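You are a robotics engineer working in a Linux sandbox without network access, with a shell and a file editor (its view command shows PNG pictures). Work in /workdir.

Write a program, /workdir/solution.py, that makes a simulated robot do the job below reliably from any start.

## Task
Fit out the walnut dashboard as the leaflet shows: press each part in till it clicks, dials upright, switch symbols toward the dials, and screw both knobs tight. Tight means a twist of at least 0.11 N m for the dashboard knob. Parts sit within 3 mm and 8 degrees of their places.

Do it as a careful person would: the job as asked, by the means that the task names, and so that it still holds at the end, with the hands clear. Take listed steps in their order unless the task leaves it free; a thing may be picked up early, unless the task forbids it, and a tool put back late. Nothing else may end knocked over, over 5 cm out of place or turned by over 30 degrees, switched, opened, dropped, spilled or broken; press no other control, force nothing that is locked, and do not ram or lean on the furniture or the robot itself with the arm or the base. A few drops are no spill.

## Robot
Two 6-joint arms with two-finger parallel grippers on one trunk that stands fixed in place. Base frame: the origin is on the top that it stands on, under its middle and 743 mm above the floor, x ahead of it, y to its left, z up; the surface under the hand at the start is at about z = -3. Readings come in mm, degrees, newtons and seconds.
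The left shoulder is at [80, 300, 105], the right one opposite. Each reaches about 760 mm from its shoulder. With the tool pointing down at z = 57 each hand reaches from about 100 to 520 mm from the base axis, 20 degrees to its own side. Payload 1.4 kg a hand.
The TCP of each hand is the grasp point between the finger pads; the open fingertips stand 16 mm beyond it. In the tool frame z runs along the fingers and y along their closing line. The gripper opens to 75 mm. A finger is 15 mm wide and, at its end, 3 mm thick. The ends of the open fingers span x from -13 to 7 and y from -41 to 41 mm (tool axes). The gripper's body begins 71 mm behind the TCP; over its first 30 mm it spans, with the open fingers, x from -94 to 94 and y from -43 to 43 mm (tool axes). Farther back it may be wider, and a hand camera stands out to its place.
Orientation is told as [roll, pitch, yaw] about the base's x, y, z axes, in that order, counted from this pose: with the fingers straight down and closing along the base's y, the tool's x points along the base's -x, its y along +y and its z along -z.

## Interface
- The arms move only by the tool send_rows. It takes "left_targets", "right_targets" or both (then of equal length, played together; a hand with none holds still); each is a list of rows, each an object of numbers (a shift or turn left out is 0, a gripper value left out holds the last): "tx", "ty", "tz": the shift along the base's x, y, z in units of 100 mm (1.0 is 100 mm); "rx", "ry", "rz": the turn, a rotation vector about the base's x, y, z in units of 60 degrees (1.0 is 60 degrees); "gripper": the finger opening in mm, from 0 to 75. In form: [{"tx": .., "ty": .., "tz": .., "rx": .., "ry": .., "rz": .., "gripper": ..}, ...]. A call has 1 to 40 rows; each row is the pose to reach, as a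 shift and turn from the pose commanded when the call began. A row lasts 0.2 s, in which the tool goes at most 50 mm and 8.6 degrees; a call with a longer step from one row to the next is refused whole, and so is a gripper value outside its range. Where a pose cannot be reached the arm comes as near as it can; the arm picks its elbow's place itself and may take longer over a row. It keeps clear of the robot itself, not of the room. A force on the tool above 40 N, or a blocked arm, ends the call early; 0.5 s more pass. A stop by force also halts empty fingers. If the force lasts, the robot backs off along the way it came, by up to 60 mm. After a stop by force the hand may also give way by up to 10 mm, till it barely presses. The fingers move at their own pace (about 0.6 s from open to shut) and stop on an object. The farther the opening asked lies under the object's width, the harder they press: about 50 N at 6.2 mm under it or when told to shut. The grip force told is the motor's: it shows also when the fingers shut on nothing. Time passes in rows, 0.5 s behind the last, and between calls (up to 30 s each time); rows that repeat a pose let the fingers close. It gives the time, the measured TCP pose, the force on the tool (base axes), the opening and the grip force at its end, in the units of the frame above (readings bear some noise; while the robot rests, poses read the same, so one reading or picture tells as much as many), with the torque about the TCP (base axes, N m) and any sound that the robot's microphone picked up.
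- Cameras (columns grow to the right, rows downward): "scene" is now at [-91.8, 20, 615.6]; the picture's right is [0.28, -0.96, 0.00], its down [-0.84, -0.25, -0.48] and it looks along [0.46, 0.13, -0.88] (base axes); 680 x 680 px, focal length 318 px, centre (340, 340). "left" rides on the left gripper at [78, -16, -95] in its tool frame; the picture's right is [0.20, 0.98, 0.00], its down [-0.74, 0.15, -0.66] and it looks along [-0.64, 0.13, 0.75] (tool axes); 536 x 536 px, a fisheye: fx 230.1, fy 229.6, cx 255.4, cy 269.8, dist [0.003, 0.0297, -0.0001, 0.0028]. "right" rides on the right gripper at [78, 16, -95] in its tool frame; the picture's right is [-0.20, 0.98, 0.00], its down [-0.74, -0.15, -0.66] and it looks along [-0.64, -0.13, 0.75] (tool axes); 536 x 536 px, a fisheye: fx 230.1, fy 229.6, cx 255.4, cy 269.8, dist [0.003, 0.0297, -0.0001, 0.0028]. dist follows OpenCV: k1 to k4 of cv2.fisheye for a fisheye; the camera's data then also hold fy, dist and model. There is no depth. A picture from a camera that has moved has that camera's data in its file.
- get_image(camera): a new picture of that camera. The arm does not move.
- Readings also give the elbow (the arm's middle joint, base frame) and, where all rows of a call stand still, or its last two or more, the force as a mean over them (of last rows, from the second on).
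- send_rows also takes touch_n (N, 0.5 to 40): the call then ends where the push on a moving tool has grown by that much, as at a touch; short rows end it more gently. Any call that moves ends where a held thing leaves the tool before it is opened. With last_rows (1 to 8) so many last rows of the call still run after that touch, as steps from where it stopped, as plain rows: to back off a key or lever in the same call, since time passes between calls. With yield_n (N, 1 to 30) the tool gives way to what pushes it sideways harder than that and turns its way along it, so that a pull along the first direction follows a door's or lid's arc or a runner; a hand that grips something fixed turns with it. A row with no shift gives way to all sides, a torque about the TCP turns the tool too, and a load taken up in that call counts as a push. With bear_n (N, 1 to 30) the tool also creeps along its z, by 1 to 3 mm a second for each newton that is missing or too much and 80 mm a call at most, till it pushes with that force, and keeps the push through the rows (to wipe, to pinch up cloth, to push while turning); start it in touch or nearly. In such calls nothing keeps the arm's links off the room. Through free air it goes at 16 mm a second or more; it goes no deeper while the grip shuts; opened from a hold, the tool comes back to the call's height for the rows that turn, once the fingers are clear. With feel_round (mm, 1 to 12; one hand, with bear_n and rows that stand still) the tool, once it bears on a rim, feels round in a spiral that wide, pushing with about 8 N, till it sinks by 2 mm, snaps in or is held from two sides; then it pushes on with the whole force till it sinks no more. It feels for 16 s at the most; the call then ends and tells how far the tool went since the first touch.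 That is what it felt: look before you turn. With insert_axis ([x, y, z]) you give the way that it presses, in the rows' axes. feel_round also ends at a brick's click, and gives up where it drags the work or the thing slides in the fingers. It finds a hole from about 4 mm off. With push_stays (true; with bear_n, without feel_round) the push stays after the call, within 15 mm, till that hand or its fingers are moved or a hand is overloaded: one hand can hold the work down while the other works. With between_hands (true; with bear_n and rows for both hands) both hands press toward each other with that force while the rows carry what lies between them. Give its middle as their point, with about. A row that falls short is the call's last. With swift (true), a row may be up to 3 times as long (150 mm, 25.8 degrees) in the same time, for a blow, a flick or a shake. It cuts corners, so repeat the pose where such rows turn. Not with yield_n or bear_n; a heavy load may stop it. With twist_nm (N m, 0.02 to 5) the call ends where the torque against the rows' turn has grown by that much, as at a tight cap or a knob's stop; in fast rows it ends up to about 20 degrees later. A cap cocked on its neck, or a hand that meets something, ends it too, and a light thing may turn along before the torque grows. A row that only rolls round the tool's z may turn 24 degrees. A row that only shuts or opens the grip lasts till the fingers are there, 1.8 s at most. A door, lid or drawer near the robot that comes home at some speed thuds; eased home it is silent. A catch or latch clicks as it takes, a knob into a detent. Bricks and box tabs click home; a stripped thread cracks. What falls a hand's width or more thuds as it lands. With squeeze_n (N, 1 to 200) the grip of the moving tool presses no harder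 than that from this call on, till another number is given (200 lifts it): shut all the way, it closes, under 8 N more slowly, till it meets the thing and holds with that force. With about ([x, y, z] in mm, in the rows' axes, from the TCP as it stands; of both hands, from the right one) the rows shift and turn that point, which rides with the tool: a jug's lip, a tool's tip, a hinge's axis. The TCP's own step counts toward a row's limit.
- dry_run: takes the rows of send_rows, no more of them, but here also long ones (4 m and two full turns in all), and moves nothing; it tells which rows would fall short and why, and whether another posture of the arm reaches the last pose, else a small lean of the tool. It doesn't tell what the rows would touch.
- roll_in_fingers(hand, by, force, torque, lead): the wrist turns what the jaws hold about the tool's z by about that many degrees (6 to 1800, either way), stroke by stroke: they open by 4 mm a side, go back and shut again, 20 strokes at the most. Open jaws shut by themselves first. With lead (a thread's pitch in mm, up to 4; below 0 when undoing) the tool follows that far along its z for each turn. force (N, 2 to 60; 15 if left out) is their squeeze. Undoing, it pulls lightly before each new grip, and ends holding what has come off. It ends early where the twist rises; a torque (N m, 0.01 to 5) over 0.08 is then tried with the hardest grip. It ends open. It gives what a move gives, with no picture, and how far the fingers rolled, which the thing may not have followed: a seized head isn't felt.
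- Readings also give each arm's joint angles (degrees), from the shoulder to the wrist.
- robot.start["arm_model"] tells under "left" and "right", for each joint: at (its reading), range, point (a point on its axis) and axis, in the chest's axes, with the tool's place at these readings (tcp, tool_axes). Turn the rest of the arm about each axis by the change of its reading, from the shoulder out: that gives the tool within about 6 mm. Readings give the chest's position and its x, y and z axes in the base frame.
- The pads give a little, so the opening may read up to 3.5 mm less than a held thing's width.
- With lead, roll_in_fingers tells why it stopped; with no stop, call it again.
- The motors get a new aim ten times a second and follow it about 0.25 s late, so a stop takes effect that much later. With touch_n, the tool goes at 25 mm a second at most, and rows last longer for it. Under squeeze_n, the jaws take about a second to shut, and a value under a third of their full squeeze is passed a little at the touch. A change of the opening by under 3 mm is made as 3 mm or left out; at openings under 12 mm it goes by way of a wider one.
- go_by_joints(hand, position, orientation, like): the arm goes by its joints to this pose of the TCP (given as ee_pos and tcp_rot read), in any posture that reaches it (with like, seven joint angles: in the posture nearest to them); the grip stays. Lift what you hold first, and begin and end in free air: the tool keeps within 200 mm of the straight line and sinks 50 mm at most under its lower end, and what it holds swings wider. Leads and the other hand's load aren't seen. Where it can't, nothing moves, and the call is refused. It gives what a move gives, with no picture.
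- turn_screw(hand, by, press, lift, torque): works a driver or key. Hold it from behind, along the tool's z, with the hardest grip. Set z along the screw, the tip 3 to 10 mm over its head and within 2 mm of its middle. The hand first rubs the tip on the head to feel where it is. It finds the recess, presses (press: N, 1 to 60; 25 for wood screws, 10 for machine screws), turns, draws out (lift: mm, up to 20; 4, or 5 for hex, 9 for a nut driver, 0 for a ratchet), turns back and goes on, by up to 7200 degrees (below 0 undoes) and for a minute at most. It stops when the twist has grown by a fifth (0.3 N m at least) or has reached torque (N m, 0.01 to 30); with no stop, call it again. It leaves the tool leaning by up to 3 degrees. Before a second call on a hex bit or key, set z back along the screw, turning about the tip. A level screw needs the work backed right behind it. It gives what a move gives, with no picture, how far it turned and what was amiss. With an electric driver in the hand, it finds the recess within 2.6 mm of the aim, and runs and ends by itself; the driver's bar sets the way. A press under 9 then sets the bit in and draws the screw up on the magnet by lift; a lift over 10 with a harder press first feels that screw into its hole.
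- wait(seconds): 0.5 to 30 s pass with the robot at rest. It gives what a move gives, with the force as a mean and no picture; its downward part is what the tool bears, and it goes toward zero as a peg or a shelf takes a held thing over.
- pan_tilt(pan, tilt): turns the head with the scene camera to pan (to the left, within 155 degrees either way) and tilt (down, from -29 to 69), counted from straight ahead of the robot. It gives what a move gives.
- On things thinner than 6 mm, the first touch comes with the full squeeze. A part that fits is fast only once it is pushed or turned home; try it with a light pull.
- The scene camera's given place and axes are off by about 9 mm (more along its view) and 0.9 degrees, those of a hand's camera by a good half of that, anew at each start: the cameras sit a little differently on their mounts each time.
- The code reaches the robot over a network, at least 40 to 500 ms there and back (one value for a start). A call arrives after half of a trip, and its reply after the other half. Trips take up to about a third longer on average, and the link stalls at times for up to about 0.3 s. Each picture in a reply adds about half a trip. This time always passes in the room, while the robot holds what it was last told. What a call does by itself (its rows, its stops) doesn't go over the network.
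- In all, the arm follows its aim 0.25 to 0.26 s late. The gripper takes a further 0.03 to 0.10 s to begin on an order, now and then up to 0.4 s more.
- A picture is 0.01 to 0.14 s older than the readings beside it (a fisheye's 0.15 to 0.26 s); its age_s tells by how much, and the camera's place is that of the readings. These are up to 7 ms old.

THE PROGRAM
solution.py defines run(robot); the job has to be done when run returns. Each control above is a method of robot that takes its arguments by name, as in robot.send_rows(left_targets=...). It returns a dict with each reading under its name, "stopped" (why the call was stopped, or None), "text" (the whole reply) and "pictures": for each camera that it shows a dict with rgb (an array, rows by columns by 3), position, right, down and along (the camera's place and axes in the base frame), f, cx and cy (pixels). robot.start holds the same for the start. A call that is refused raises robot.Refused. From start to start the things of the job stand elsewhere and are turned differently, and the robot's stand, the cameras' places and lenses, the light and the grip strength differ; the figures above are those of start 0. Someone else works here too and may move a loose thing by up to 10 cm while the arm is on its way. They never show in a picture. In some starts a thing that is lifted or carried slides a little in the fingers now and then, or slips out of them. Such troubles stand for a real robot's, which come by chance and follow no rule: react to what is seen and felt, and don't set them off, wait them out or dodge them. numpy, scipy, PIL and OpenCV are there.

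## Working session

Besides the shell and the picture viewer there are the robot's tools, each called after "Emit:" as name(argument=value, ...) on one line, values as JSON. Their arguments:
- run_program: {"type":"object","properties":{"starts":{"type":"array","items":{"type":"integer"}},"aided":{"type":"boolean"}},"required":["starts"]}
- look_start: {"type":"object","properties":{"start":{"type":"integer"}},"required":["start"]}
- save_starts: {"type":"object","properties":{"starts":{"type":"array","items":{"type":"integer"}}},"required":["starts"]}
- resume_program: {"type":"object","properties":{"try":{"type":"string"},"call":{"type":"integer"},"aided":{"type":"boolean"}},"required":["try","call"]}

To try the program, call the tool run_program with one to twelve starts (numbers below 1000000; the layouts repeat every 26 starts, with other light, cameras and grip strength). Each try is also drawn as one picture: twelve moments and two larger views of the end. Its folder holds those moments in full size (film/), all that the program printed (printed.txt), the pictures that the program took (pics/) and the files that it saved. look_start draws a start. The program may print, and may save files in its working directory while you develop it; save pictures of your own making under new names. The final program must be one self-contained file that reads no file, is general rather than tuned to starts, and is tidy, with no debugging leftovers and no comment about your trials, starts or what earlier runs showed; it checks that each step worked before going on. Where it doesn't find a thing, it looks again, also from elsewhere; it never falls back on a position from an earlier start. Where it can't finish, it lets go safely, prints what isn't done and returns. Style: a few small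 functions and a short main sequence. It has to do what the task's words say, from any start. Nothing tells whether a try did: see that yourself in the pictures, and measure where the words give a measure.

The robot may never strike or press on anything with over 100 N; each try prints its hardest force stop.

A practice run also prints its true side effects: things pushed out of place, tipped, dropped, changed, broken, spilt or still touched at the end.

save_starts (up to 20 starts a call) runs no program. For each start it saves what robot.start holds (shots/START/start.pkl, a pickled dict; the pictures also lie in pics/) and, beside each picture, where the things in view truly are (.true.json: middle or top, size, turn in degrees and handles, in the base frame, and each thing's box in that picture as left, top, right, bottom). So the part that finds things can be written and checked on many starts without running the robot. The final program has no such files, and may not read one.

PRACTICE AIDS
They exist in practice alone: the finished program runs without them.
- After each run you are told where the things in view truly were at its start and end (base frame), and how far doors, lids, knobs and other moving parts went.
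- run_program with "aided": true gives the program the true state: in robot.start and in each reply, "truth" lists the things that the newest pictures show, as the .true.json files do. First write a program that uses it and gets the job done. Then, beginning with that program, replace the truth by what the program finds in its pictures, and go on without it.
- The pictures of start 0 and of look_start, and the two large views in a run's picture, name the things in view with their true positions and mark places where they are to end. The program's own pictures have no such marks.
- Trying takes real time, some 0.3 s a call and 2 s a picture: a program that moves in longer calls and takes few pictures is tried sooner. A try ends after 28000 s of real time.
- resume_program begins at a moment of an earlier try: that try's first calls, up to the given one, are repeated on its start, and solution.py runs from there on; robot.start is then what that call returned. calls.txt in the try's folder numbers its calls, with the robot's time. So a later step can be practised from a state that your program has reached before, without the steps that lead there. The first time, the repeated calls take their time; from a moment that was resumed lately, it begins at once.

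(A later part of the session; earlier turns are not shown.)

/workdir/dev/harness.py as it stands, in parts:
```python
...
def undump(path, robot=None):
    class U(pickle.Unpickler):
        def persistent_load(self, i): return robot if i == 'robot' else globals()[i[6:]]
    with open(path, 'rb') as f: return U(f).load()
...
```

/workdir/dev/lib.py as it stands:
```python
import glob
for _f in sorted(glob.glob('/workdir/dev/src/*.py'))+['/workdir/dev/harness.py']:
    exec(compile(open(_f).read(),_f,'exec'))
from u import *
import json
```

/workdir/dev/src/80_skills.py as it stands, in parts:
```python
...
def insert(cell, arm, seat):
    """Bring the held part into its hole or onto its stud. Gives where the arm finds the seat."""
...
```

Emit:
run_program(starts=[66,67,69,70,71,73,74,75,55,56,60,86], aided=true)

```text
start 66: the program ran to its end; ended at 4176 s after 1957 calls; force stops 0; side effects: none; picture: runs/025_start66/film.png
truly, at the start (base frame, mm): oil dial gauge middle [293.0, 457.0, 15.0], turned 28.0 degrees; water dial gauge middle [165.0, 243.0, 15.0], turned 174.0 degrees; fuel dial gauge middle [504.0, 545.0, 15.0], turned -111.0 degrees; amps dial gauge middle [400.0, 562.0, 15.0], turned -120.0 degrees; air vent middle [129.0, 403.0, 15.0], turned -164.0 degrees; air vent middle [475.0, 244.0, 15.0], turned -128.0 degrees; lights switch middle [94.0, 19.0, 5.0], turned -103.0 degrees; wipers switch middle [630.0, -195.0, 5.0], turned -114.0 degrees; fan switch middle [299.0, -362.0, 5.0], turned -129.0 degrees; fog switch middle [441.0, -15.0, 5.0], turned -13.0 degrees; green warning lamp middle [372.0, -327.0, 3.0], turned -12.0 degrees; dashboard knob middle [201.0, -356.0, 6.0], turned 21.0 degrees; dashboard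 knob middle [326.0, -222.0, 6.0], turned 143.0 degrees; drilled block middle [437.0, -212.0, 6.0], turned -93.0 degrees; dashboard leaflet middle [628.0, 134.0, 126.0], turned -93.0 degrees
truly, at the end (base frame, mm): oil dial gauge middle [382.0, 260.0, 53.0], turned -92.0 degrees; water dial gauge middle [378.0, 184.0, 53.0], turned -92.0 degrees; fuel dial gauge middle [374.0, 108.0, 53.0], turned -93.0 degrees; amps dial gauge middle [371.0, 32.0, 53.0], turned -93.0 degrees; air vent middle [367.0, -44.0, 53.0], turned -92.0 degrees; air vent middle [385.0, 336.0, 53.0], turned -115.0 degrees; lights switch middle [275.0, 251.0, 61.0], turned -93.0 degrees; wipers switch middle [273.0, 201.0, 61.0], turned -93.0 degrees; hazard switch middle [270.0, 151.0, 61.0], turned -93.0 degrees; fan switch middle [268.0, 101.0, 61.0], turned -93.0 degrees; fog switch middle [266.0, 51.0, 61.0], turned -93.0 degrees; green warning lamp middle [320.0, 199.0, 63.0], turned -131.0 degrees; red warning lamp middle [317.0, 149.0, 63.0], turned -149.0 degrees; blue warning lamp middle [315.0, 99.0, 63.0], turned 4.0 degrees; cigar lighter middle [269.0, -39.0, 60.0], turned -25.0 degrees; dashboard knob middle [285.0, 299.0, 82.0], turned -132.0 degrees
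truly, parts that move: degreaser spray trigger turns from 0 (shut) to 20 (open) degrees: -0 at the start, -0 to -0 on the way, -0 at the end
blue lamp: it does not go in
yellow switch: the fingers missed it
yellow switch: it is not where it was seen
yellow switch: the arm was stopped on its way
yellow switch: it slipped out of the fingers
yellow switch: it is not where it was seen
The dashboard is fitted out.
calls 1957 pictures 355 cpu 290 t 4175.4

start 67: the program ran to its end; ended at 3158 s after 1693 calls; force stops 0; side effects: none; picture: runs/025_start67/film.png
truly, at the start (base frame, mm): oil dial gauge middle [317.0, 612.0, 21.0], turned 99.0 degrees; water dial gauge middle [382.0, 523.0, 21.0], turned 112.0 degrees; fuel dial gauge middle [139.0, 605.0, 21.0], turned 160.0 degrees; amps dial gauge middle [153.0, 213.0, 21.0], turned -152.0 degrees; air vent middle [409.0, 616.0, 21.0], turned 175.0 degrees; air vent middle [258.0, 725.0, 21.0], turned -128.0 degrees; lights switch middle [564.0, -52.0, 10.0], turned -64.0 degrees; wipers switch middle [476.0, 227.0, 10.0], turned 173.0 degrees; hazard switch middle [280.0, -96.0, 10.0], turned -101.0 degrees; fan switch middle [120.0, 96.0, 10.0], turned 145.0 degrees; fog switch middle [478.0, 22.0, 10.0], turned -128.0 degrees; green warning lamp middle [372.0, -176.0, 8.0], turned 158.0 degrees; red warning lamp middle [175.0, -240.0, 8.0], turned 106.0 degrees; blue warning lamp middle [443.0, -21.0, 7.0], turned -60.0 degrees; cigar lighter middle [275.0, -177.0, 11.0], turned 46.0 degrees; dashboard knob middle [391.0, -74.0, 12.0], turned -22.0 degrees
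truly, at the end (base frame, mm): oil dial gauge middle [387.0, 352.0, 59.0], turned -89.0 degrees; water dial gauge middle [387.0, 276.0, 59.0], turned -89.0 degrees; fuel dial gauge middle [387.0, 200.0, 59.0], turned -89.0 degrees; amps dial gauge middle [387.0, 124.0, 59.0], turned -88.0 degrees; air vent middle [386.0, 48.0, 59.0], turned 99.0 degrees; air vent middle [387.0, 428.0, 59.0], turned -158.0 degrees; lights switch middle [281.0, 338.0, 66.0], turned -90.0 degrees; wipers switch middle [281.0, 288.0, 66.0], turned -90.0 degrees; hazard switch middle [281.0, 238.0, 66.0], turned -90.0 degrees; fan switch middle [281.0, 188.0, 66.0], turned -90.0 degrees; fog switch middle [281.0, 138.0, 66.0], turned -90.0 degrees; green warning lamp middle [328.0, 288.0, 69.0], turned 147.0 degrees; red warning lamp middle [328.0, 238.0, 69.0], turned -166.0 degrees; blue warning lamp middle [328.0, 188.0, 69.0], turned -132.0 degrees; cigar lighter middle [288.0, 48.0, 66.0], turned -49.0 degrees; dashboard knob middle [289.0, 438.0, 88.0], turned 40.0 degrees
The dashboard is fitted out.
calls 1693 pictures 294 cpu 207 t 3157.6

start 69: the program ran to its end; ended at 147 s after 92 calls; force stops 0; side effects: none; picture: runs/025_start69/film.png
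truly, at the start (base frame, mm): 
truly, at the end (base frame, mm): 
Stopped: the dashboard was not found
Not done: yellow dial, blue dial, green dial, red dial, black vent, black vent, green lamp, red lamp, blue lamp, white switch, blue switch, red switch, green switch, yellow switch, chrome lighter, black knob, black knob
calls 92 pictures 43 cpu 5 t 147.4

start 70: the program ran to its end; ended at 2957 s after 1533 calls; force stops 0; side effects: none; picture: runs/025_start70/film.png
truly, at the start (base frame, mm): oil dial gauge middle [482.0, -148.0, 16.0], turned 170.0 degrees; water dial gauge middle [441.0, 101.0, 16.0], turned -69.0 degrees; fuel dial gauge middle [511.0, 271.0, 16.0], turned -141.0 degrees; amps dial gauge middle [103.0, 13.0, 16.0], turned 3.0 degrees; air vent middle [346.0, 76.0, 16.0], turned -59.0 degrees; air vent middle [479.0, 7.0, 16.0], turned 85.0 degrees; lights switch middle [374.0, -697.0, 6.0], turned -1.0 degrees; wipers switch middle [337.0, -590.0, 6.0], turned 113.0 degrees; hazard switch middle [245.0, -529.0, 6.0], turned -82.0 degrees; fan switch middle [158.0, -664.0, 6.0], turned -44.0 degrees; fog switch middle [300.0, -690.0, 6.0], turned -75.0 degrees; red warning lamp middle [130.0, -449.0, 4.0], turned -173.0 degrees; blue warning lamp middle [163.0, -521.0, 4.0], turned 54.0 degrees; cigar lighter middle [534.0, -621.0, 7.0], turned 17.0 degrees; dashboard knob middle [484.0, -230.0, 7.0], turned 76.0 degrees; dashboard knob middle [476.0, -449.0, 7.0], turned 177.0 degrees
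truly, at the end (base frame, mm): oil dial gauge middle [383.0, -121.0, 54.0], turned -90.0 degrees; water dial gauge middle [382.0, -197.0, 54.0], turned -89.0 degrees; fuel dial gauge middle [381.0, -273.0, 54.0], turned -91.0 degrees; amps dial gauge middle [380.0, -349.0, 54.0], turned -91.0 degrees; air vent middle [379.0, -425.0, 54.0], turned -120.0 degrees; air vent middle [384.0, -45.0, 54.0], turned 99.0 degrees; lights switch middle [277.0, -134.0, 62.0], turned -91.0 degrees; wipers switch middle [276.0, -184.0, 62.0], turned -91.0 degrees; hazard switch middle [276.0, -234.0, 62.0], turned -91.0 degrees; fan switch middle [275.0, -284.0, 62.0], turned -91.0 degrees; fog switch middle [274.0, -334.0, 62.0], turned -91.0 degrees; green warning lamp middle [323.0, -184.0, 64.0], turned 146.0 degrees; red warning lamp middle [323.0, -234.0, 64.0], turned 163.0 degrees; blue warning lamp middle [322.0, -284.0, 64.0], turned 180.0 degrees; cigar lighter middle [281.0, -424.0, 61.0], turned -106.0 degrees; dashboard knob middle [285.0, -86.0, 83.0], turned 114.0 degrees
The dashboard is fitted out.
calls 1533 pictures 270 cpu 192 t 2956.6

start 71: the program ran to its end; ended at 3377 s after 1628 calls; force stops 0; side effects: none; picture: runs/025_start71/film.png
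truly, at the start (base frame, mm): oil dial gauge middle [157.0, 216.0, 21.0], turned -2.0 degrees; water dial gauge middle [506.0, 338.0, 21.0], turned -137.0 degrees; fuel dial gauge middle [250.0, 353.0, 21.0], turned 70.0 degrees; amps dial gauge middle [184.0, 137.0, 21.0], turned -6.0 degrees; air vent middle [472.0, 105.0, 21.0], turned -11.0 degrees; air vent middle [571.0, 484.0, 21.0], turned -20.0 degrees; lights switch middle [457.0, -114.0, 10.0], turned 89.0 degrees; wipers switch middle [140.0, -96.0, 10.0], turned -10.0 degrees; hazard switch middle [167.0, -494.0, 10.0], turned 92.0 degrees; fan switch middle [149.0, 47.0, 10.0], turned 129.0 degrees; fog switch middle [524.0, -372.0, 10.0], turned -89.0 degrees; green warning lamp middle [434.0, -468.0, 8.0], turned 165.0 degrees; red warning lamp middle [276.0, -294.0, 8.0], turned -146.0 degrees; blue warning lamp middle [218.0, -375.0, 8.0], turned -49.0 degrees; cigar lighter middle [356.0, -274.0, 11.0], turned 26.0 degrees; dashboard knob middle [624.0, -250.0, 12.0], turned 88.0 degrees
truly, at the end (base frame, mm): oil dial gauge middle [386.0, 146.0, 59.0], turned -93.0 degrees; water dial gauge middle [380.0, 71.0, 59.0], turned -94.0 degrees; fuel dial gauge middle [375.0, -5.0, 59.0], turned -94.0 degrees; amps dial gauge middle [369.0, -81.0, 59.0], turned -93.0 degrees; air vent middle [364.0, -157.0, 59.0], turned 30.0 degrees; air vent middle [391.0, 222.0, 59.0], turned -54.0 degrees; lights switch middle [279.0, 140.0, 66.0], turned -94.0 degrees; wipers switch middle [275.0, 90.0, 66.0], turned -94.0 degrees; hazard switch middle [272.0, 40.0, 66.0], turned -94.0 degrees; fan switch middle [268.0, -9.0, 66.0], turned -94.0 degrees; fog switch middle [264.0, -59.0, 66.0], turned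 -94.0 degrees; green warning lamp middle [322.0, 87.0, 69.0], turned 76.0 degrees; red warning lamp middle [319.0, 37.0, 69.0], turned -104.0 degrees; blue warning lamp middle [315.0, -13.0, 69.0], turned -173.0 degrees; cigar lighter middle [266.0, -150.0, 66.0], turned -86.0 degrees; dashboard knob middle [294.0, 239.0, 88.0], turned -129.0 degrees
The dashboard is fitted out.
calls 1628 pictures 274 cpu 263 t 3376.6

start 73: the program ran to its end; ended at 3092 s after 1648 calls; force stops 0; side effects: none; picture: runs/025_start73/film.png
truly, at the start (base frame, mm): oil dial gauge middle [86.0, 444.0, 16.0], turned 95.0 degrees; water dial gauge middle [550.0, 582.0, 16.0], turned 10.0 degrees; fuel dial gauge middle [393.0, 671.0, 16.0], turned 35.0 degrees; amps dial gauge middle [133.0, 648.0, 16.0], turned -81.0 degrees; air vent middle [342.0, 541.0, 16.0], turned 126.0 degrees; air vent middle [409.0, 224.0, 16.0], turned 161.0 degrees; lights switch middle [200.0, -223.0, 6.0], turned 57.0 degrees; wipers switch middle [159.0, 201.0, 6.0], turned -129.0 degrees; hazard switch middle [341.0, -252.0, 6.0], turned -145.0 degrees; fan switch middle [422.0, -312.0, 6.0], turned -113.0 degrees; fog switch middle [343.0, -100.0, 6.0], turned -153.0 degrees; green warning lamp middle [530.0, -94.0, 4.0], turned -101.0 degrees; red warning lamp middle [422.0, 84.0, 4.0], turned -69.0 degrees; blue warning lamp middle [258.0, -185.0, 4.0], turned -71.0 degrees; cigar lighter middle [168.0, -106.0, 7.0], turned 109.0 degrees; dashboard knob middle [142.0, -231.0, 7.0], turned 18.0 degrees
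truly, at the end (base frame, mm): oil dial gauge middle [330.0, 321.0, 54.0], turned -87.0 degrees; water dial gauge middle [333.0, 245.0, 54.0], turned -87.0 degrees; fuel dial gauge middle [337.0, 170.0, 54.0], turned -86.0 degrees; amps dial gauge middle [341.0, 94.0, 54.0], turned -87.0 degrees; air vent middle [326.0, 397.0, 54.0], turned 99.0 degrees; air vent middle [345.0, 18.0, 54.0], turned 118.0 degrees; lights switch middle [224.0, 302.0, 61.0], turned -87.0 degrees; wipers switch middle [227.0, 252.0, 61.0], turned -87.0 degrees; hazard switch middle [230.0, 202.0, 61.0], turned -88.0 degrees; fan switch middle [232.0, 152.0, 61.0], turned -87.0 degrees; fog switch middle [235.0, 102.0, 61.0], turned -87.0 degrees; green warning lamp middle [274.0, 254.0, 64.0], turned -113.0 degrees; red warning lamp middle [276.0, 205.0, 64.0], turned 130.0 degrees; blue warning lamp middle [279.0, 155.0, 64.0], turned -122.0 degrees; cigar lighter middle [247.0, 13.0, 61.0], turned -32.0 degrees; dashboard knob middle [227.0, 402.0, 83.0], turned -126.0 degrees
The dashboard is fitted out.
calls 1648 pictures 288 cpu 217 t 3091.9

start 74: the program ran to its end; ended at 2939 s after 1620 calls; force stops 0; side effects: none; picture: runs/025_start74/film.png
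truly, at the start (base frame, mm): oil dial gauge middle [474.0, 116.0, 21.0], turned -169.0 degrees; water dial gauge middle [138.0, -29.0, 21.0], turned 102.0 degrees; fuel dial gauge middle [331.0, 375.0, 21.0], turned -8.0 degrees; amps dial gauge middle [187.0, 310.0, 21.0], turned -67.0 degrees; air vent middle [163.0, 463.0, 21.0], turned -78.0 degrees; air vent middle [424.0, 304.0, 21.0], turned -18.0 degrees; lights switch middle [401.0, -282.0, 11.0], turned 51.0 degrees; wipers switch middle [552.0, -273.0, 11.0], turned -12.0 degrees; hazard switch middle [477.0, -512.0, 11.0], turned 50.0 degrees; fan switch middle [151.0, -437.0, 11.0], turned 5.0 degrees; fog switch middle [171.0, -549.0, 11.0], turned 4.0 degrees; green warning lamp middle [387.0, -364.0, 9.0], turned -95.0 degrees; red warning lamp middle [98.0, -176.0, 9.0], turned -134.0 degrees; blue warning lamp middle [494.0, -198.0, 9.0], turned -18.0 degrees; cigar lighter middle [548.0, -387.0, 12.0], turned -121.0 degrees; dashboard knob middle [483.0, -15.0, 12.0], turned 152.0 degrees
truly, at the end (base frame, mm): oil dial gauge middle [376.0, 100.0, 59.0], turned -86.0 degrees; water dial gauge middle [381.0, 24.0, 59.0], turned -85.0 degrees; fuel dial gauge middle [386.0, -51.0, 59.0], turned -86.0 degrees; amps dial gauge middle [391.0, -127.0, 59.0], turned -86.0 degrees; air vent middle [371.0, 176.0, 59.0], turned -163.0 degrees; air vent middle [396.0, -203.0, 59.0], turned -73.0 degrees; lights switch middle [271.0, 79.0, 67.0], turned -86.0 degrees; wipers switch middle [274.0, 30.0, 67.0], turned -86.0 degrees; hazard switch middle [278.0, -20.0, 67.0], turned -86.0 degrees; fan switch middle [281.0, -70.0, 67.0], turned -86.0 degrees; fog switch middle [284.0, -120.0, 67.0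], turned -86.0 degrees; green warning lamp middle [321.0, 33.0, 69.0], turned -117.0 degrees; red warning lamp middle [324.0, -17.0, 69.0], turned -129.0 degrees; blue warning lamp middle [328.0, -67.0, 69.0], turned -120.0 degrees; cigar lighter middle [298.0, -209.0, 66.0], turned -49.0 degrees; dashboard knob middle [276.0, 128.0, 88.0], turned 111.0 degrees
The dashboard is fitted out.
calls 1620 pictures 275 cpu 205 t 2938.6

start 75: the program ran to its end; ended at 3811 s after 1634 calls; force stops 0; side effects: none; picture: runs/025_start75/film.png
truly, at the start (base frame, mm): oil dial gauge middle [300.0, 287.0, 13.0], turned 123.0 degrees; water dial gauge middle [150.0, 421.0, 13.0], turned -74.0 degrees; fuel dial gauge middle [418.0, 296.0, 13.0], turned -67.0 degrees; amps dial gauge middle [369.0, 431.0, 13.0], turned -138.0 degrees; air vent middle [421.0, 187.0, 13.0], turned -10.0 degrees; air vent middle [-35.0, 165.0, 13.0], turned 56.0 degrees; lights switch middle [457.0, -262.0, 3.0], turned -31.0 degrees; wipers switch middle [571.0, -335.0, 3.0], turned 123.0 degrees; hazard switch middle [237.0, -416.0, 3.0], turned 145.0 degrees; fan switch middle [322.0, -455.0, 3.0], turned -158.0 degrees; fog switch middle [269.0, -566.0, 3.0], turned 130.0 degrees; green warning lamp middle [405.0, -170.0, 1.0], turned 84.0 degrees; red warning lamp middle [442.0, -53.0, 1.0], turned 118.0 degrees; blue warning lamp middle [404.0, -568.0, 1.0], turned -24.0 degrees; cigar lighter middle [172.0, -167.0, 4.0], turned -98.0 degrees; dashboard knob middle [280.0, -351.0, 4.0], turned 4.0 degrees
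truly, at the end (base frame, mm): oil dial gauge middle [325.0, 71.0, 51.0], turned -85.0 degrees; water dial gauge middle [330.0, -4.0, 51.0], turned -85.0 degrees; fuel dial gauge middle [336.0, -80.0, 51.0], turned -85.0 degrees; amps dial gauge middle [341.0, -156.0, 51.0], turned -85.0 degrees; air vent middle [347.0, -232.0, 51.0], turned 23.0 degrees; air vent middle [319.0, 147.0, 51.0], turned 134.0 degrees; lights switch middle [220.0, 50.0, 58.0], turned -86.0 degrees; wipers switch middle [224.0, 0.0, 58.0], turned -86.0 degrees; hazard switch middle [227.0, -50.0, 58.0], turned -86.0 degrees; fan switch middle [231.0, -100.0, 58.0], turned -86.0 degrees; fog switch middle [235.0, -150.0, 58.0], turned -86.0 degrees; green warning lamp middle [270.0, 3.0, 61.0], turned -97.0 degrees; red warning lamp middle [274.0, -47.0, 61.0], turned 128.0 degrees; blue warning lamp middle [278.0, -96.0, 61.0], turned 140.0 degrees; cigar lighter middle [249.0, -239.0, 58.0], turned 125.0 degrees; dashboard knob middle [221.0, 150.0, 80.0], turned 82.0 degrees
red lamp: the arm was stopped on its way
The dashboard is fitted out.
calls 1634 pictures 278 cpu 245 t 3810.5

start 55: the program ran to its end; ended at 3867 s after 2046 calls; force stops 0; side effects: none; picture: runs/025_start55/film.png
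truly, at the start (base frame, mm): oil dial gauge middle [461.0, 484.0, 17.0], turned 71.0 degrees; water dial gauge middle [190.0, 546.0, 17.0], turned 101.0 degrees; fuel dial gauge middle [169.0, 698.0, 17.0], turned -149.0 degrees; amps dial gauge middle [286.0, 536.0, 17.0], turned -173.0 degrees; air vent middle [281.0, 673.0, 17.0], turned 174.0 degrees; air vent middle [542.0, 598.0, 17.0], turned -130.0 degrees; lights switch middle [133.0, 20.0, 6.0], turned 166.0 degrees; wipers switch middle [214.0, -216.0, 6.0], turned 11.0 degrees; hazard switch middle [441.0, -25.0, 6.0], turned 52.0 degrees; fan switch middle [510.0, -282.0, 6.0], turned -43.0 degrees; fog switch middle [108.0, 82.0, 6.0], turned -144.0 degrees; green warning lamp middle [523.0, -134.0, 4.0], turned -113.0 degrees; red warning lamp middle [652.0, -180.0, 4.0], turned -45.0 degrees; cigar lighter middle [299.0, -60.0, 7.0], turned -20.0 degrees; dashboard knob middle [609.0, -70.0, 8.0], turned 75.0 degrees; dashboard knob middle [296.0, -202.0, 8.0], turned 23.0 degrees
truly, at the end (base frame, mm): oil dial gauge middle [344.0, 324.0, 55.0], turned -87.0 degrees; water dial gauge middle [348.0, 248.0, 55.0], turned -87.0 degrees; fuel dial gauge middle [352.0, 172.0, 55.0], turned -87.0 degrees; amps dial gauge middle [357.0, 96.0, 55.0], turned -86.0 degrees; air vent middle [361.0, 20.0, 55.0], turned 72.0 degrees; air vent middle [339.0, 400.0, 55.0], turned -141.0 degrees; lights switch middle [239.0, 304.0, 62.0], turned -87.0 degrees; wipers switch middle [241.0, 254.0, 62.0], turned -87.0 degrees; hazard switch middle [244.0, 204.0, 62.0], turned -87.0 degrees; fog switch middle [109.0, 32.0, 12.0], turned -150.0 degrees; green warning lamp middle [288.0, 257.0, 64.0], turned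 -161.0 degrees; red warning lamp middle [291.0, 207.0, 64.0], turned 135.0 degrees; dashboard knob middle [244.0, 352.0, 84.0], turned 115.0 degrees; dashboard knob middle [241.0, 404.0, 84.0], turned 116.0 degrees; drilled block middle [448.0, -140.0, 8.0], turned -87.0 degrees; dashboard leaflet middle [590.0, 194.0, 127.0], turned -84.0 degrees
yellow switch: the arm was stopped on its way
yellow switch: it slipped out of the fingers
yellow switch: it is not where it was seen
Not done: yellow switch
calls 2046 pictures 351 cpu 347 t 3866.9

start 56: the program ran to its end; ended at 3370 s after 1664 calls; force stops 0; side effects: none; picture: runs/025_start56/film.png
truly, at the start (base frame, mm): oil dial gauge middle [395.0, 515.0, 17.0], turned -4.0 degrees; water dial gauge middle [151.0, 580.0, 17.0], turned 94.0 degrees; fuel dial gauge middle [-71.0, 509.0, 17.0], turned -106.0 degrees; amps dial gauge middle [392.0, 649.0, 17.0], turned -50.0 degrees; air vent middle [304.0, 558.0, 17.0], turned 16.0 degrees; air vent middle [394.0, 414.0, 17.0], turned -4.0 degrees; lights switch middle [134.0, 83.0, 6.0], turned 30.0 degrees; wipers switch middle [136.0, -94.0, 6.0], turned 55.0 degrees; hazard switch middle [27.0, -87.0, 6.0], turned 16.0 degrees; fan switch middle [226.0, -156.0, 6.0], turned -30.0 degrees; fog switch middle [418.0, 18.0, 6.0], turned 76.0 degrees; green warning lamp middle [43.0, -148.0, 4.0], turned 27.0 degrees; red warning lamp middle [343.0, -215.0, 4.0], turned 84.0 degrees; blue warning lamp middle [372.0, 173.0, 4.0], turned 68.0 degrees; cigar lighter middle [1.0, 83.0, 7.0], turned -17.0 degrees; dashboard knob middle [483.0, -235.0, 8.0], turned -12.0 degrees
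truly, at the end (base frame, mm): oil dial gauge middle [296.0, 343.0, 55.0], turned -85.0 degrees; water dial gauge middle [301.0, 267.0, 55.0], turned -85.0 degrees; fuel dial gauge middle [307.0, 191.0, 55.0], turned -85.0 degrees; amps dial gauge middle [312.0, 115.0, 55.0], turned -85.0 degrees; air vent middle [291.0, 419.0, 55.0], turned -11.0 degrees; air vent middle [318.0, 40.0, 55.0], turned -60.0 degrees; lights switch middle [191.0, 321.0, 62.0], turned -86.0 degrees; wipers switch middle [195.0, 271.0, 62.0], turned -86.0 degrees; hazard switch middle [198.0, 222.0, 62.0], turned -86.0 degrees; fan switch middle [202.0, 172.0, 62.0], turned -86.0 degrees; fog switch middle [206.0, 122.0, 62.0], turned -86.0 degrees; green warning lamp middle [242.0, 275.0, 65.0], turned -135.0 degrees; red warning lamp middle [245.0, 225.0, 65.0], turned -100.0 degrees; blue warning lamp middle [249.0, 175.0, 65.0], turned 121.0 degrees; cigar lighter middle [220.0, 33.0, 62.0], turned 139.0 degrees; dashboard knob middle [196.0, 370.0, 84.0], turned 108.0 degrees
red lamp: it has turned too far in the fingers
blue lamp: it has moved
blue lamp: it is not where it was seen
The dashboard is fitted out.
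calls 1664 pictures 301 cpu 266 t 3369.7

start 60: the program ran to its end; ended at 3372 s after 1590 calls; force stops 0; side effects: none; picture: runs/025_start60/film.png
truly, at the start (base frame, mm): oil dial gauge middle [107.0, -145.0, 20.0], turned 156.0 degrees; water dial gauge middle [76.0, 154.0, 20.0], turned -87.0 degrees; fuel dial gauge middle [250.0, 140.0, 20.0], turned 77.0 degrees; amps dial gauge middle [483.0, 64.0, 20.0], turned -15.0 degrees; air vent middle [365.0, 162.0, 20.0], turned -153.0 degrees; air vent middle [526.0, 232.0, 20.0], turned -127.0 degrees; lights switch middle [267.0, -507.0, 10.0], turned -105.0 degrees; wipers switch middle [153.0, -386.0, 10.0], turned 73.0 degrees; hazard switch middle [282.0, -591.0, 10.0], turned 86.0 degrees; fan switch middle [135.0, -661.0, 10.0], turned -19.0 degrees; fog switch middle [480.0, -727.0, 10.0], turned -145.0 degrees; green warning lamp middle [389.0, -429.0, 8.0], turned -179.0 degrees; red warning lamp middle [27.0, -448.0, 8.0], turned 123.0 degrees; blue warning lamp middle [163.0, -310.0, 8.0], turned -135.0 degrees; cigar lighter middle [185.0, -503.0, 11.0], turned -17.0 degrees; dashboard knob middle [485.0, -509.0, 11.0], turned 48.0 degrees
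truly, at the end (base frame, mm): oil dial gauge middle [359.0, -89.0, 58.0], turned -97.0 degrees; water dial gauge middle [350.0, -164.0, 58.0], turned -96.0 degrees; fuel dial gauge middle [341.0, -240.0, 58.0], turned -96.0 degrees; amps dial gauge middle [332.0, -315.0, 58.0], turned -97.0 degrees; air vent middle [323.0, -391.0, 58.0], turned 139.0 degrees; air vent middle [368.0, -14.0, 58.0], turned -164.0 degrees; lights switch middle [252.0, -90.0, 65.0], turned -97.0 degrees; wipers switch middle [246.0, -140.0, 65.0], turned -96.0 degrees; hazard switch middle [240.0, -190.0, 65.0], turned -97.0 degrees; fan switch middle [235.0, -239.0, 65.0], turned -96.0 degrees; fog switch middle [229.0, -289.0, 65.0], turned -97.0 degrees; green warning lamp middle [293.0, -146.0, 68.0], turned -156.0 degrees; red warning lamp middle [287.0, -195.0, 68.0], turned -155.0 degrees; blue warning lamp middle [281.0, -245.0, 68.0], turned 28.0 degrees; cigar lighter middle [226.0, -379.0, 65.0], turned -79.0 degrees; dashboard knob middle [266.0, -44.0, 87.0], turned 131.0 degrees
yellow dial: it is not where it was seen
The dashboard is fitted out.
calls 1590 pictures 297 cpu 359 t 3371.7

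start 86: the program ran to its end; ended at 3970 s after 1818 calls; force stops 0; side effects: none; picture: runs/025_start86/film.png
truly, at the start (base frame, mm): oil dial gauge middle [107.0, -145.0, 20.0], turned 156.0 degrees; water dial gauge middle [76.0, 154.0, 20.0], turned -87.0 degrees; fuel dial gauge middle [250.0, 140.0, 20.0], turned 77.0 degrees; amps dial gauge middle [483.0, 64.0, 20.0], turned -15.0 degrees; air vent middle [365.0, 162.0, 20.0], turned -153.0 degrees; air vent middle [526.0, 232.0, 20.0], turned -127.0 degrees; lights switch middle [267.0, -507.0, 9.0], turned -105.0 degrees; wipers switch middle [153.0, -386.0, 9.0], turned 73.0 degrees; hazard switch middle [282.0, -591.0, 9.0], turned 86.0 degrees; fan switch middle [135.0, -661.0, 9.0], turned -19.0 degrees; fog switch middle [480.0, -727.0, 9.0], turned -145.0 degrees; green warning lamp middle [389.0, -429.0, 7.0], turned -179.0 degrees; red warning lamp middle [27.0, -448.0, 7.0], turned 123.0 degrees; blue warning lamp middle [163.0, -310.0, 7.0], turned -135.0 degrees; cigar lighter middle [185.0, -503.0, 10.0], turned -17.0 degrees; dashboard knob middle [485.0, -509.0, 11.0], turned 48.0 degrees
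truly, at the end (base frame, mm): oil dial gauge middle [359.0, -89.0, 58.0], turned -96.0 degrees; water dial gauge middle [350.0, -164.0, 58.0], turned -97.0 degrees; fuel dial gauge middle [341.0, -240.0, 58.0], turned -97.0 degrees; amps dial gauge middle [332.0, -315.0, 58.0], turned -96.0 degrees; air vent middle [323.0, -391.0, 58.0], turned 141.0 degrees; air vent middle [368.0, -14.0, 58.0], turned -164.0 degrees; lights switch middle [252.0, -90.0, 65.0], turned -97.0 degrees; wipers switch middle [246.0, -140.0, 65.0], turned -97.0 degrees; hazard switch middle [240.0, -190.0, 65.0], turned -97.0 degrees; fan switch middle [235.0, -239.0, 65.0], turned -97.0 degrees; fog switch middle [229.0, -289.0, 65.0], turned -97.0 degrees; green warning lamp middle [293.0, -146.0, 68.0], turned -176.0 degrees; red warning lamp middle [287.0, -195.0, 68.0], turned 165.0 degrees; blue warning lamp middle [141.0, -328.0, 7.0], turned 135.0 degrees; cigar lighter middle [226.0, -379.0, 65.0], turned -155.0 degrees; dashboard knob middle [266.0, -44.0, 87.0], turned 131.0 degrees
blue lamp: it is not where it was seen
blue lamp: it is not where it was seen
blue lamp: it is not where it was seen
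blue lamp: it is not where it was seen
blue lamp: the fingers missed it
blue lamp: the fingers missed it
blue lamp: the fingers missed it
blue lamp: it slipped out of the fingers
Not done: blue lamp
calls 1818 pictures 354 cpu 527 t 3969.6
```

```bash
cd /workdir; ls runs/025_start69/ runs/025_start69/pics | head -30; cat runs/025_start69/trace.txt | cut -c1-200 | head; cat > dev/mont.py <<'E'
import sys,glob,cv2,numpy as np
F=sorted(glob.glob(f'/workdir/runs/{sys.argv[1]}/pics/*.png')); I=eval(sys.argv[2]); n=int(sys.argv[3]) if len(sys.argv)>3 else 4
M=[cv2.putText(cv2.resize(cv2.imread(F[i]),(1600//n,)*2),F[i].split('/')[-1],(5,20),0,.6,(0,255,255),2) for i in I]
M+=[0*M[0]]*(-len(M)%n); cv2.imwrite('/workdir/v/a.png',np.vstack([np.hstack(M[i:i+n]) for i in range(0,len(M),n)]))
E
python dev/mont.py 025_start69 "range(0,12)"
```

```text
runs/025_start69/:
calls.txt
film
film.png
pics
printed.txt
solution.py
state.pkl

runs/025_start69/pics:
000_left.json
000_left.png
000_right.json
000_right.png
000_scene.json
000_scene.png
008_left.json
008_left.png
011_left.json
011_left.png
013_left.json
013_left.png
016_left.json
016_left.png
018_left.json
018_left.png
021_left.json
021_left.png
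023_left.json
023_left.pngcat: runs/025_start69/trace.txt: No such file or directory
```

View /workdir/v/a.png

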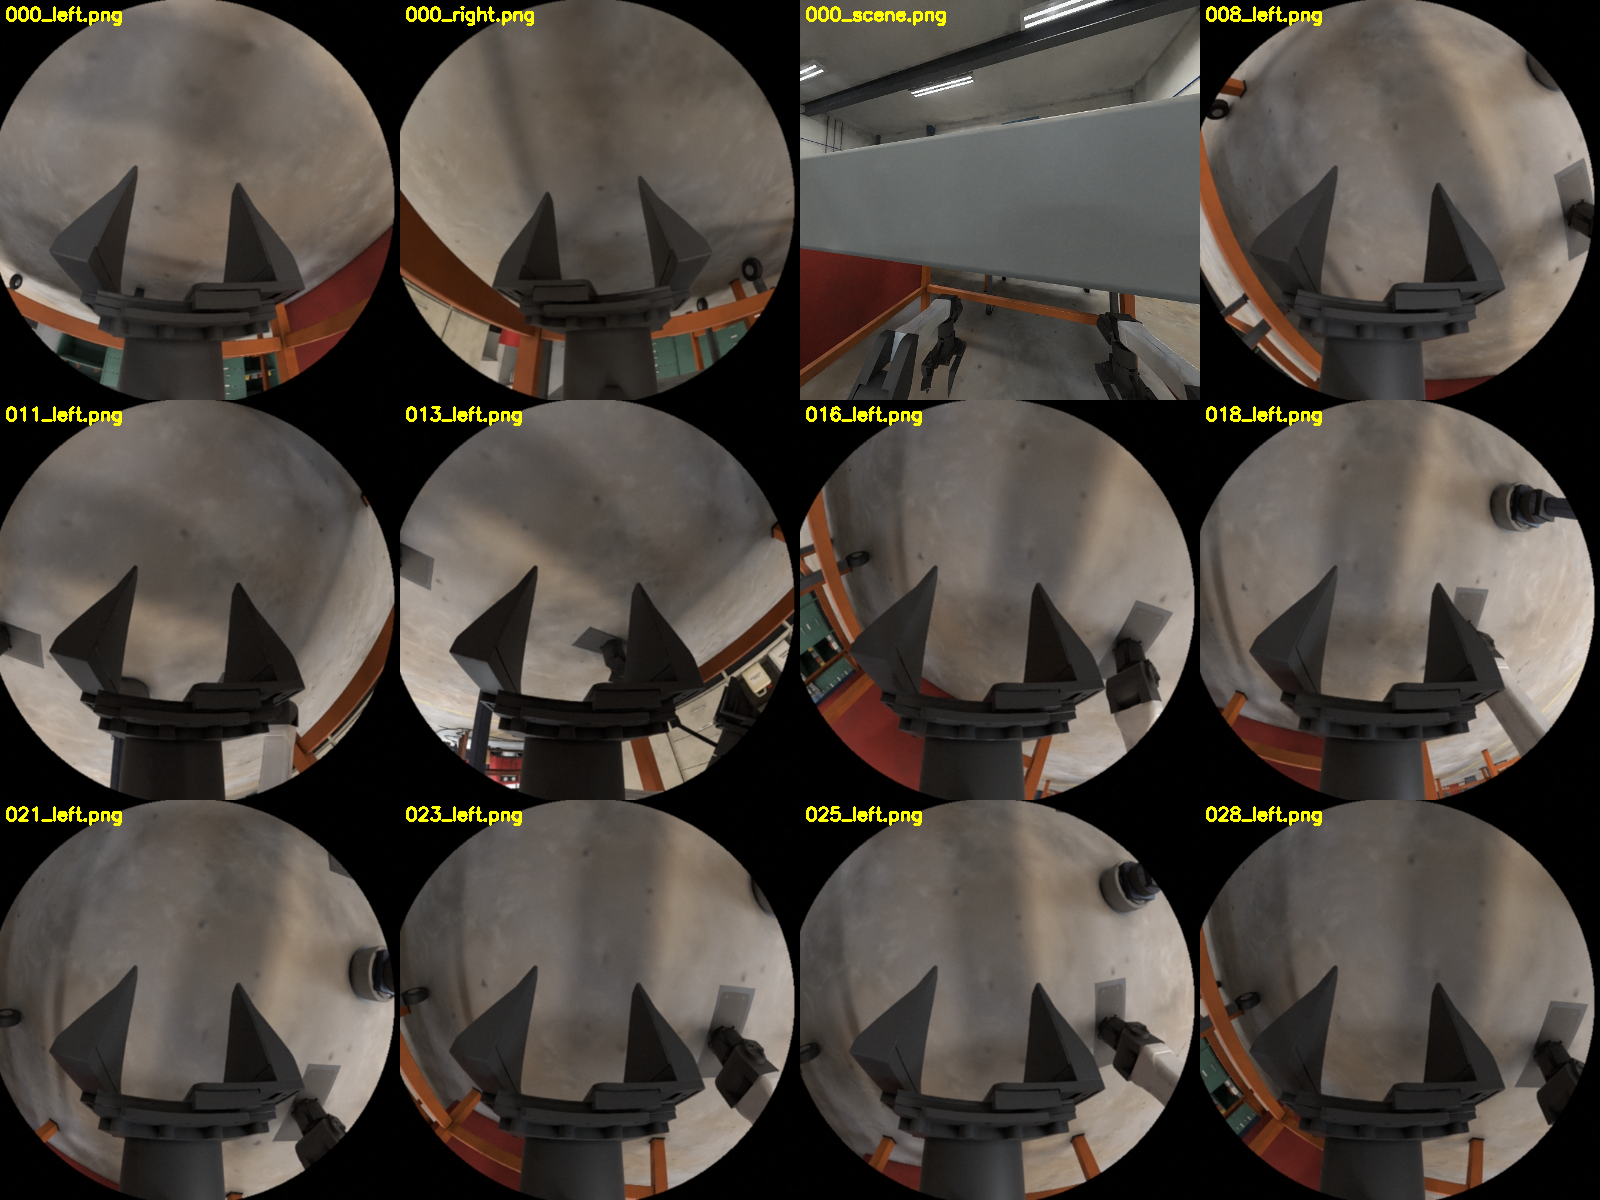

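```bash
cd /workdir; ls -d runs/*_start17 runs/*_start43 shots/* 2>/dev/null | tr '\n' ' '; tail -3 runs/*_start17/printed.txt; python - <<'E'
import sys; sys.path.insert(0,'/workdir/dev')
from data import *
cell,log=undump('/workdir/runs/025_start69/state.pkl')
print(log[0][3]['text'][:1500]); print(open('/workdir/runs/025_start69/pics/000_scene.json').read())
E
```

```text
runs/016_start17 runs/017_start17 runs/018_start17 runs/019_start17 runs/021_start17 shots/0 shots/1 shots/10 shots/11 shots/12 shots/13 shots/14 shots/15 shots/16 shots/17 shots/18 shots/19 shots/2 shots/20 shots/21 shots/22 shots/23 shots/24 shots/25 shots/3 shots/4 shots/5 shots/6 shots/7 shots/8 shots/9 t: 0.8
left_ee_pos: [397.6, 296.3, 111.1]
left_tcp_rot: [-0.3, 1.2, -0.1]
left_wrist_force: [-0.6, 0.6, 0.2]
left_wrist_torque: [-0.01, 0.01, 0.01]
left_width: 75.0
left_grip_force: 0.0
left_joint angles: [0.4, 25.8, 0.0, 76.3, 79.2, 89.7, 0.3]
left_elbow: [195.1, 299.2, 342.9]
right_ee_pos: [395.7, -298.0, 119.6]
right_tcp_rot: [0.1, 2.4, -0.2]
right_wrist_force: [0.6, -0.7, 0.3]
right_wrist_torque: [0.0, 0.03, -0.01]
right_width: 75.0
right_grip_force: 0.0
right_joint angles: [0.2, 26.5, 0.0, 73.4, 82.4, 89.8, 0.4]
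right_elbow: [197.9, -298.9, 341.0]
chest position: [-0.0, 0.0, 105.0]
chest axes: [[1.0, 0.0, 0.0], [0.0, 1.0, 0.0], [0.0, 0.0, 1.0]]
head pan, tilt: [7.8, -3.4]
{"position": [-59.8, 13.7, 725.0], "right": [0.1358, -0.9907, 0.0], "down": [0.0581, 0.008, -0.9983], "along": [0.989, 0.1356, 0.0587], "f": 227.9, "cx": 340.0, "cy": 340.0, "age_s": 0.112}tail: option used in invalid context -- 3
```

Emit:
look_start(start=69)

```text
t: 0.0
left_ee_pos: [397.6, 296.5, 111.1]
left_tcp_rot: [-0.3, 1.3, -0.1]
left_wrist_force: [0.0, -0.3, -0.9]
left_wrist_torque: [0.02, -0.01, 0.0]
left_width: 75.0
left_grip_force: 0.0
left_joint angles: [0.4, 25.7, 0.0, 76.3, 79.2, 89.7, 0.3]
left_elbow: [195.1, 299.2, 342.9]
right_ee_pos: [395.7, -298.0, 119.6]
right_tcp_rot: [0.1, 2.3, -0.2]
right_wrist_force: [0.3, 0.7, -0.1]
right_wrist_torque: [-0.01, 0.02, -0.01]
right_width: 75.0
right_grip_force: 0.1
right_joint angles: [0.2, 26.5, 0.0, 73.4, 82.4, 89.8, 0.4]
right_elbow: [197.9, -298.9, 341.0]
chest position: [-0.0, 0.0, 105.0]
chest axes: [[1.0, 0.0, 0.0], [0.0, 1.0, 0.0], [0.0, 0.0, 1.0]]
head pan, tilt: [7.8, -3.4]
pictures: runs/026_start69/pics/000_scene.png, runs/026_start69/pics/000_right.png, runs/026_start69/pics/000_left.png
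```

View /workdir/runs/025_start69/film.png

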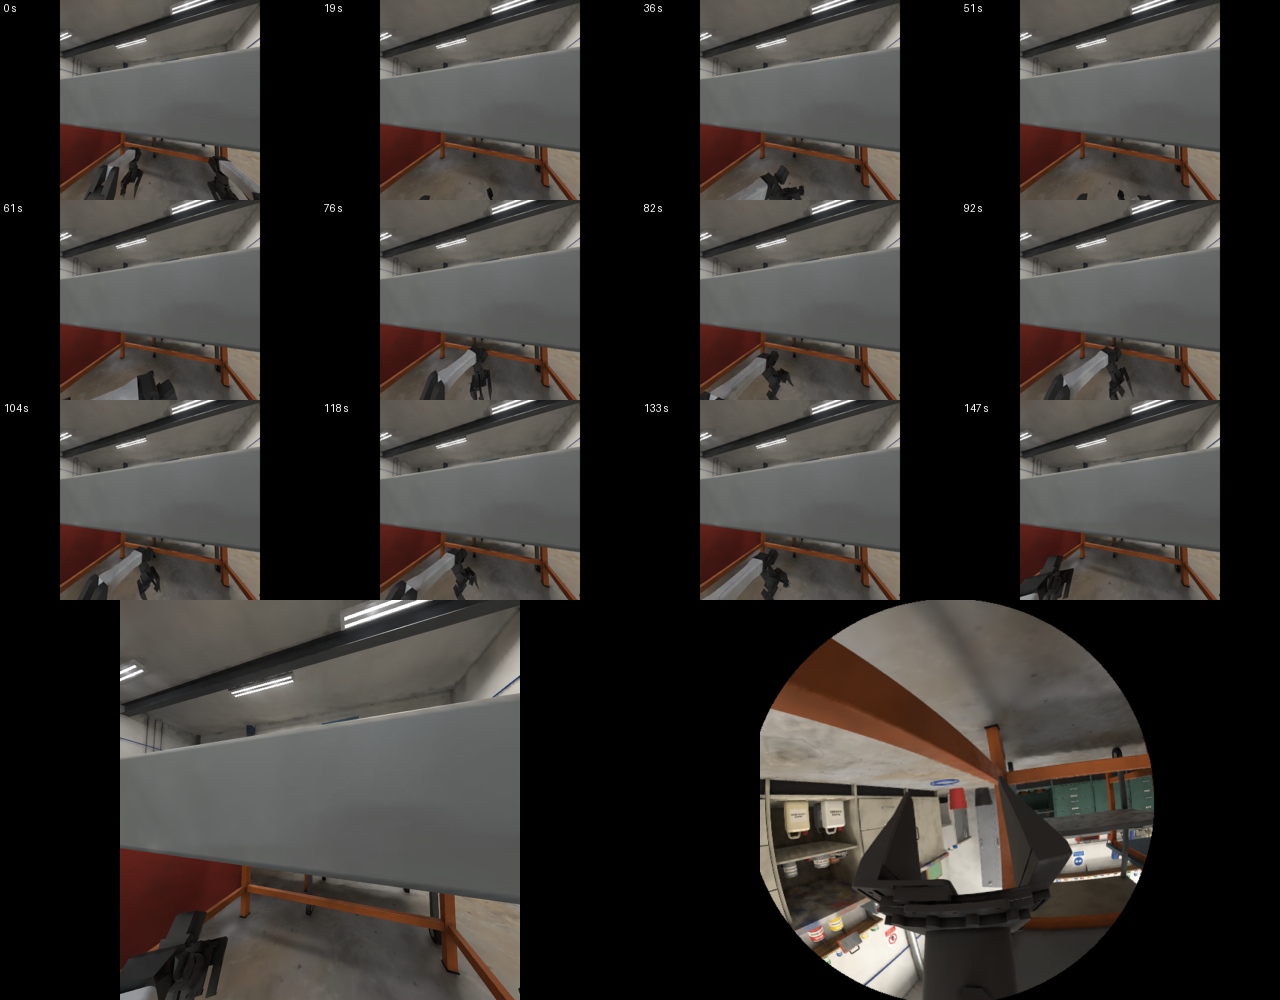

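Emit:
save_starts(starts=[1005,1031,1057,1083,1000,1001,1002,1003,1004,1006,1007,1008,1009,1010,1011,1012,1013,1014,1015,1016])

```text
shots/1005: start.pkl, pics/000_scene.true.json, pics/000_right.true.json, pics/000_left.true.json
shots/1031: start.pkl, pics/000_scene.true.json, pics/000_right.true.json, pics/000_left.true.json
shots/1057: start.pkl, pics/000_scene.true.json, pics/000_right.true.json, pics/000_left.true.json
shots/1083: start.pkl, pics/000_scene.true.json, pics/000_right.true.json, pics/000_left.true.json
shots/1000: start.pkl, pics/000_scene.true.json, pics/000_right.true.json, pics/000_left.true.json
shots/1001: start.pkl, pics/000_scene.true.json, pics/000_right.true.json, pics/000_left.true.json
shots/1002: start.pkl, pics/000_scene.true.json, pics/000_right.true.json, pics/000_left.true.json
shots/1003: start.pkl, pics/000_scene.true.json, pics/000_right.true.json, pics/000_left.true.json
shots/1004: start.pkl, pics/000_scene.true.json, pics/000_right.true.json, pics/000_left.true.json
shots/1006: start.pkl, pics/000_scene.true.json, pics/000_right.true.json, pics/000_left.true.json
shots/1007: start.pkl, pics/000_scene.true.json, pics/000_right.true.json, pics/000_left.true.json
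shots/1008: start.pkl, pics/000_scene.true.json, pics/000_right.true.json, pics/000_left.true.json
shots/1009: start.pkl, pics/000_scene.true.json, pics/000_right.true.json, pics/000_left.true.json
shots/1010: start.pkl, pics/000_scene.true.json, pics/000_right.true.json, pics/000_left.true.json
shots/1011: start.pkl, pics/000_scene.true.json, pics/000_right.true.json, pics/000_left.true.json
shots/1012: start.pkl, pics/000_scene.true.json, pics/000_right.true.json, pics/000_left.true.json
shots/1013: start.pkl, pics/000_scene.true.json, pics/000_right.true.json, pics/000_left.true.json
shots/1014: start.pkl, pics/000_scene.true.json, pics/000_right.true.json, pics/000_left.true.json
shots/1015: start.pkl, pics/000_scene.true.json, pics/000_right.true.json, pics/000_left.true.json
shots/1016: start.pkl, pics/000_scene.true.json, pics/000_right.true.json, pics/000_left.true.json
```

```bash
cd /workdir; for s in 66 55 75; do echo "== $s"; grep -n -B6 -A3 "stopped on its way" runs/025_start$s/trace.txt | cut -c1-260; done
```

```text
== 66
452-1320 inspect yellow switch 0.66 [115.3 23.4 7.2] tilt 84
453-1320 plan yellow switch left 4.94 33.60 40 -43 [102.7 54.4 14. ] tilt 0
454-1323 before yellow switch 0.83 [115.8 21.5 7.3] tilt 84 moved [0.5 -1.9 0. ] [0. -0. 0.]
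455-1327 before yellow switch 0.83 [115.6 21.3 7.2] tilt 84 moved [0.3 -2.1 -0. ] [0. -0. 0.]
456-1330 grip yellow switch [0.8 -0.2 -0.1] 33.10 33.60
457-1332 ! send_rows stopped in row 11 (left hand): the held thing left the tool; the commanded pose is now the measured one heard: thud stopped in row 11 (left hand): the held thing left the tool; the commanded pose is now the measured one
458:1332 SETBACK yellow switch the arm was stopped on its way
459-1334 SETBACK yellow switch it slipped out of the fingers
460-1337 inspect yellow switch -0.08 [30.9 64.8 14. ] tilt 0
461-1339 inspect yellow switch -0.07 [74.9 115. 11.5] tilt 83
== 55
371-1105 grip yellow switch [0.3 -0.5 1. ] 33.10 33.60
372-1115 put yellow switch -1.38 [0.5 0.1 -1.2]
373-1120 inspect yellow switch 0.74 [170.5 -132.1 8.6] tilt 84
374-1122 inspect yellow switch 0.71 [170.4 -132.4 8.6] tilt 84
375-1122 plan yellow switch right 4.38 33.60 -35 48 [79.2 -92.7 15.4] tilt 0
376-1123 ! send_rows None right hand out of reach, approached as far as the arm can: row 21 (row 21: the arm would meet the robot's body; short by 3.0 mm and 0.0 degrees)
377:1123 SETBACK yellow switch the arm was stopped on its way
378-1126 inspect yellow switch 0.72 [170.7 -133.8 8.6] tilt 84
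379-1128 inspect yellow switch 0.65 [170.6 -132.9 8.6] tilt 84
380-1128 plan yellow switch right 5.95 33.60 -35 48 [113.7 119.3 15.4] tilt 0
== 75
186-569 grip red lamp [0.7 0.1 0.7] 17.60 18.00
187-578 put red lamp -0.09 [-0.9 -0. 0.1]
188-583 inspect red lamp 0.71 [64.7 72.8 3.4] tilt 90
189-585 inspect red lamp 0.73 [64.3 73.4 3.1] tilt 79
190-585 plan red lamp left 1.32 18.00 -34 44 [267.5 -47.9 62.4] tilt 0
191-586 ! send_rows None left hand out of reach, approached as far as the arm can: row 33 (row 33: the arm would meet the robot's body; short by 7.0 mm and 6.0 degrees)
192:586 SETBACK red lamp the arm was stopped on its way
193-590 inspect red lamp 0.75 [63.9 73.4 3.1] tilt 79
194-592 inspect red lamp 0.69 [63.9 74. 3.1] tilt 79
195-592 plan red lamp left 2.49 18.00 -26 52 [267.5 -47.9 62.4] tilt 0
```

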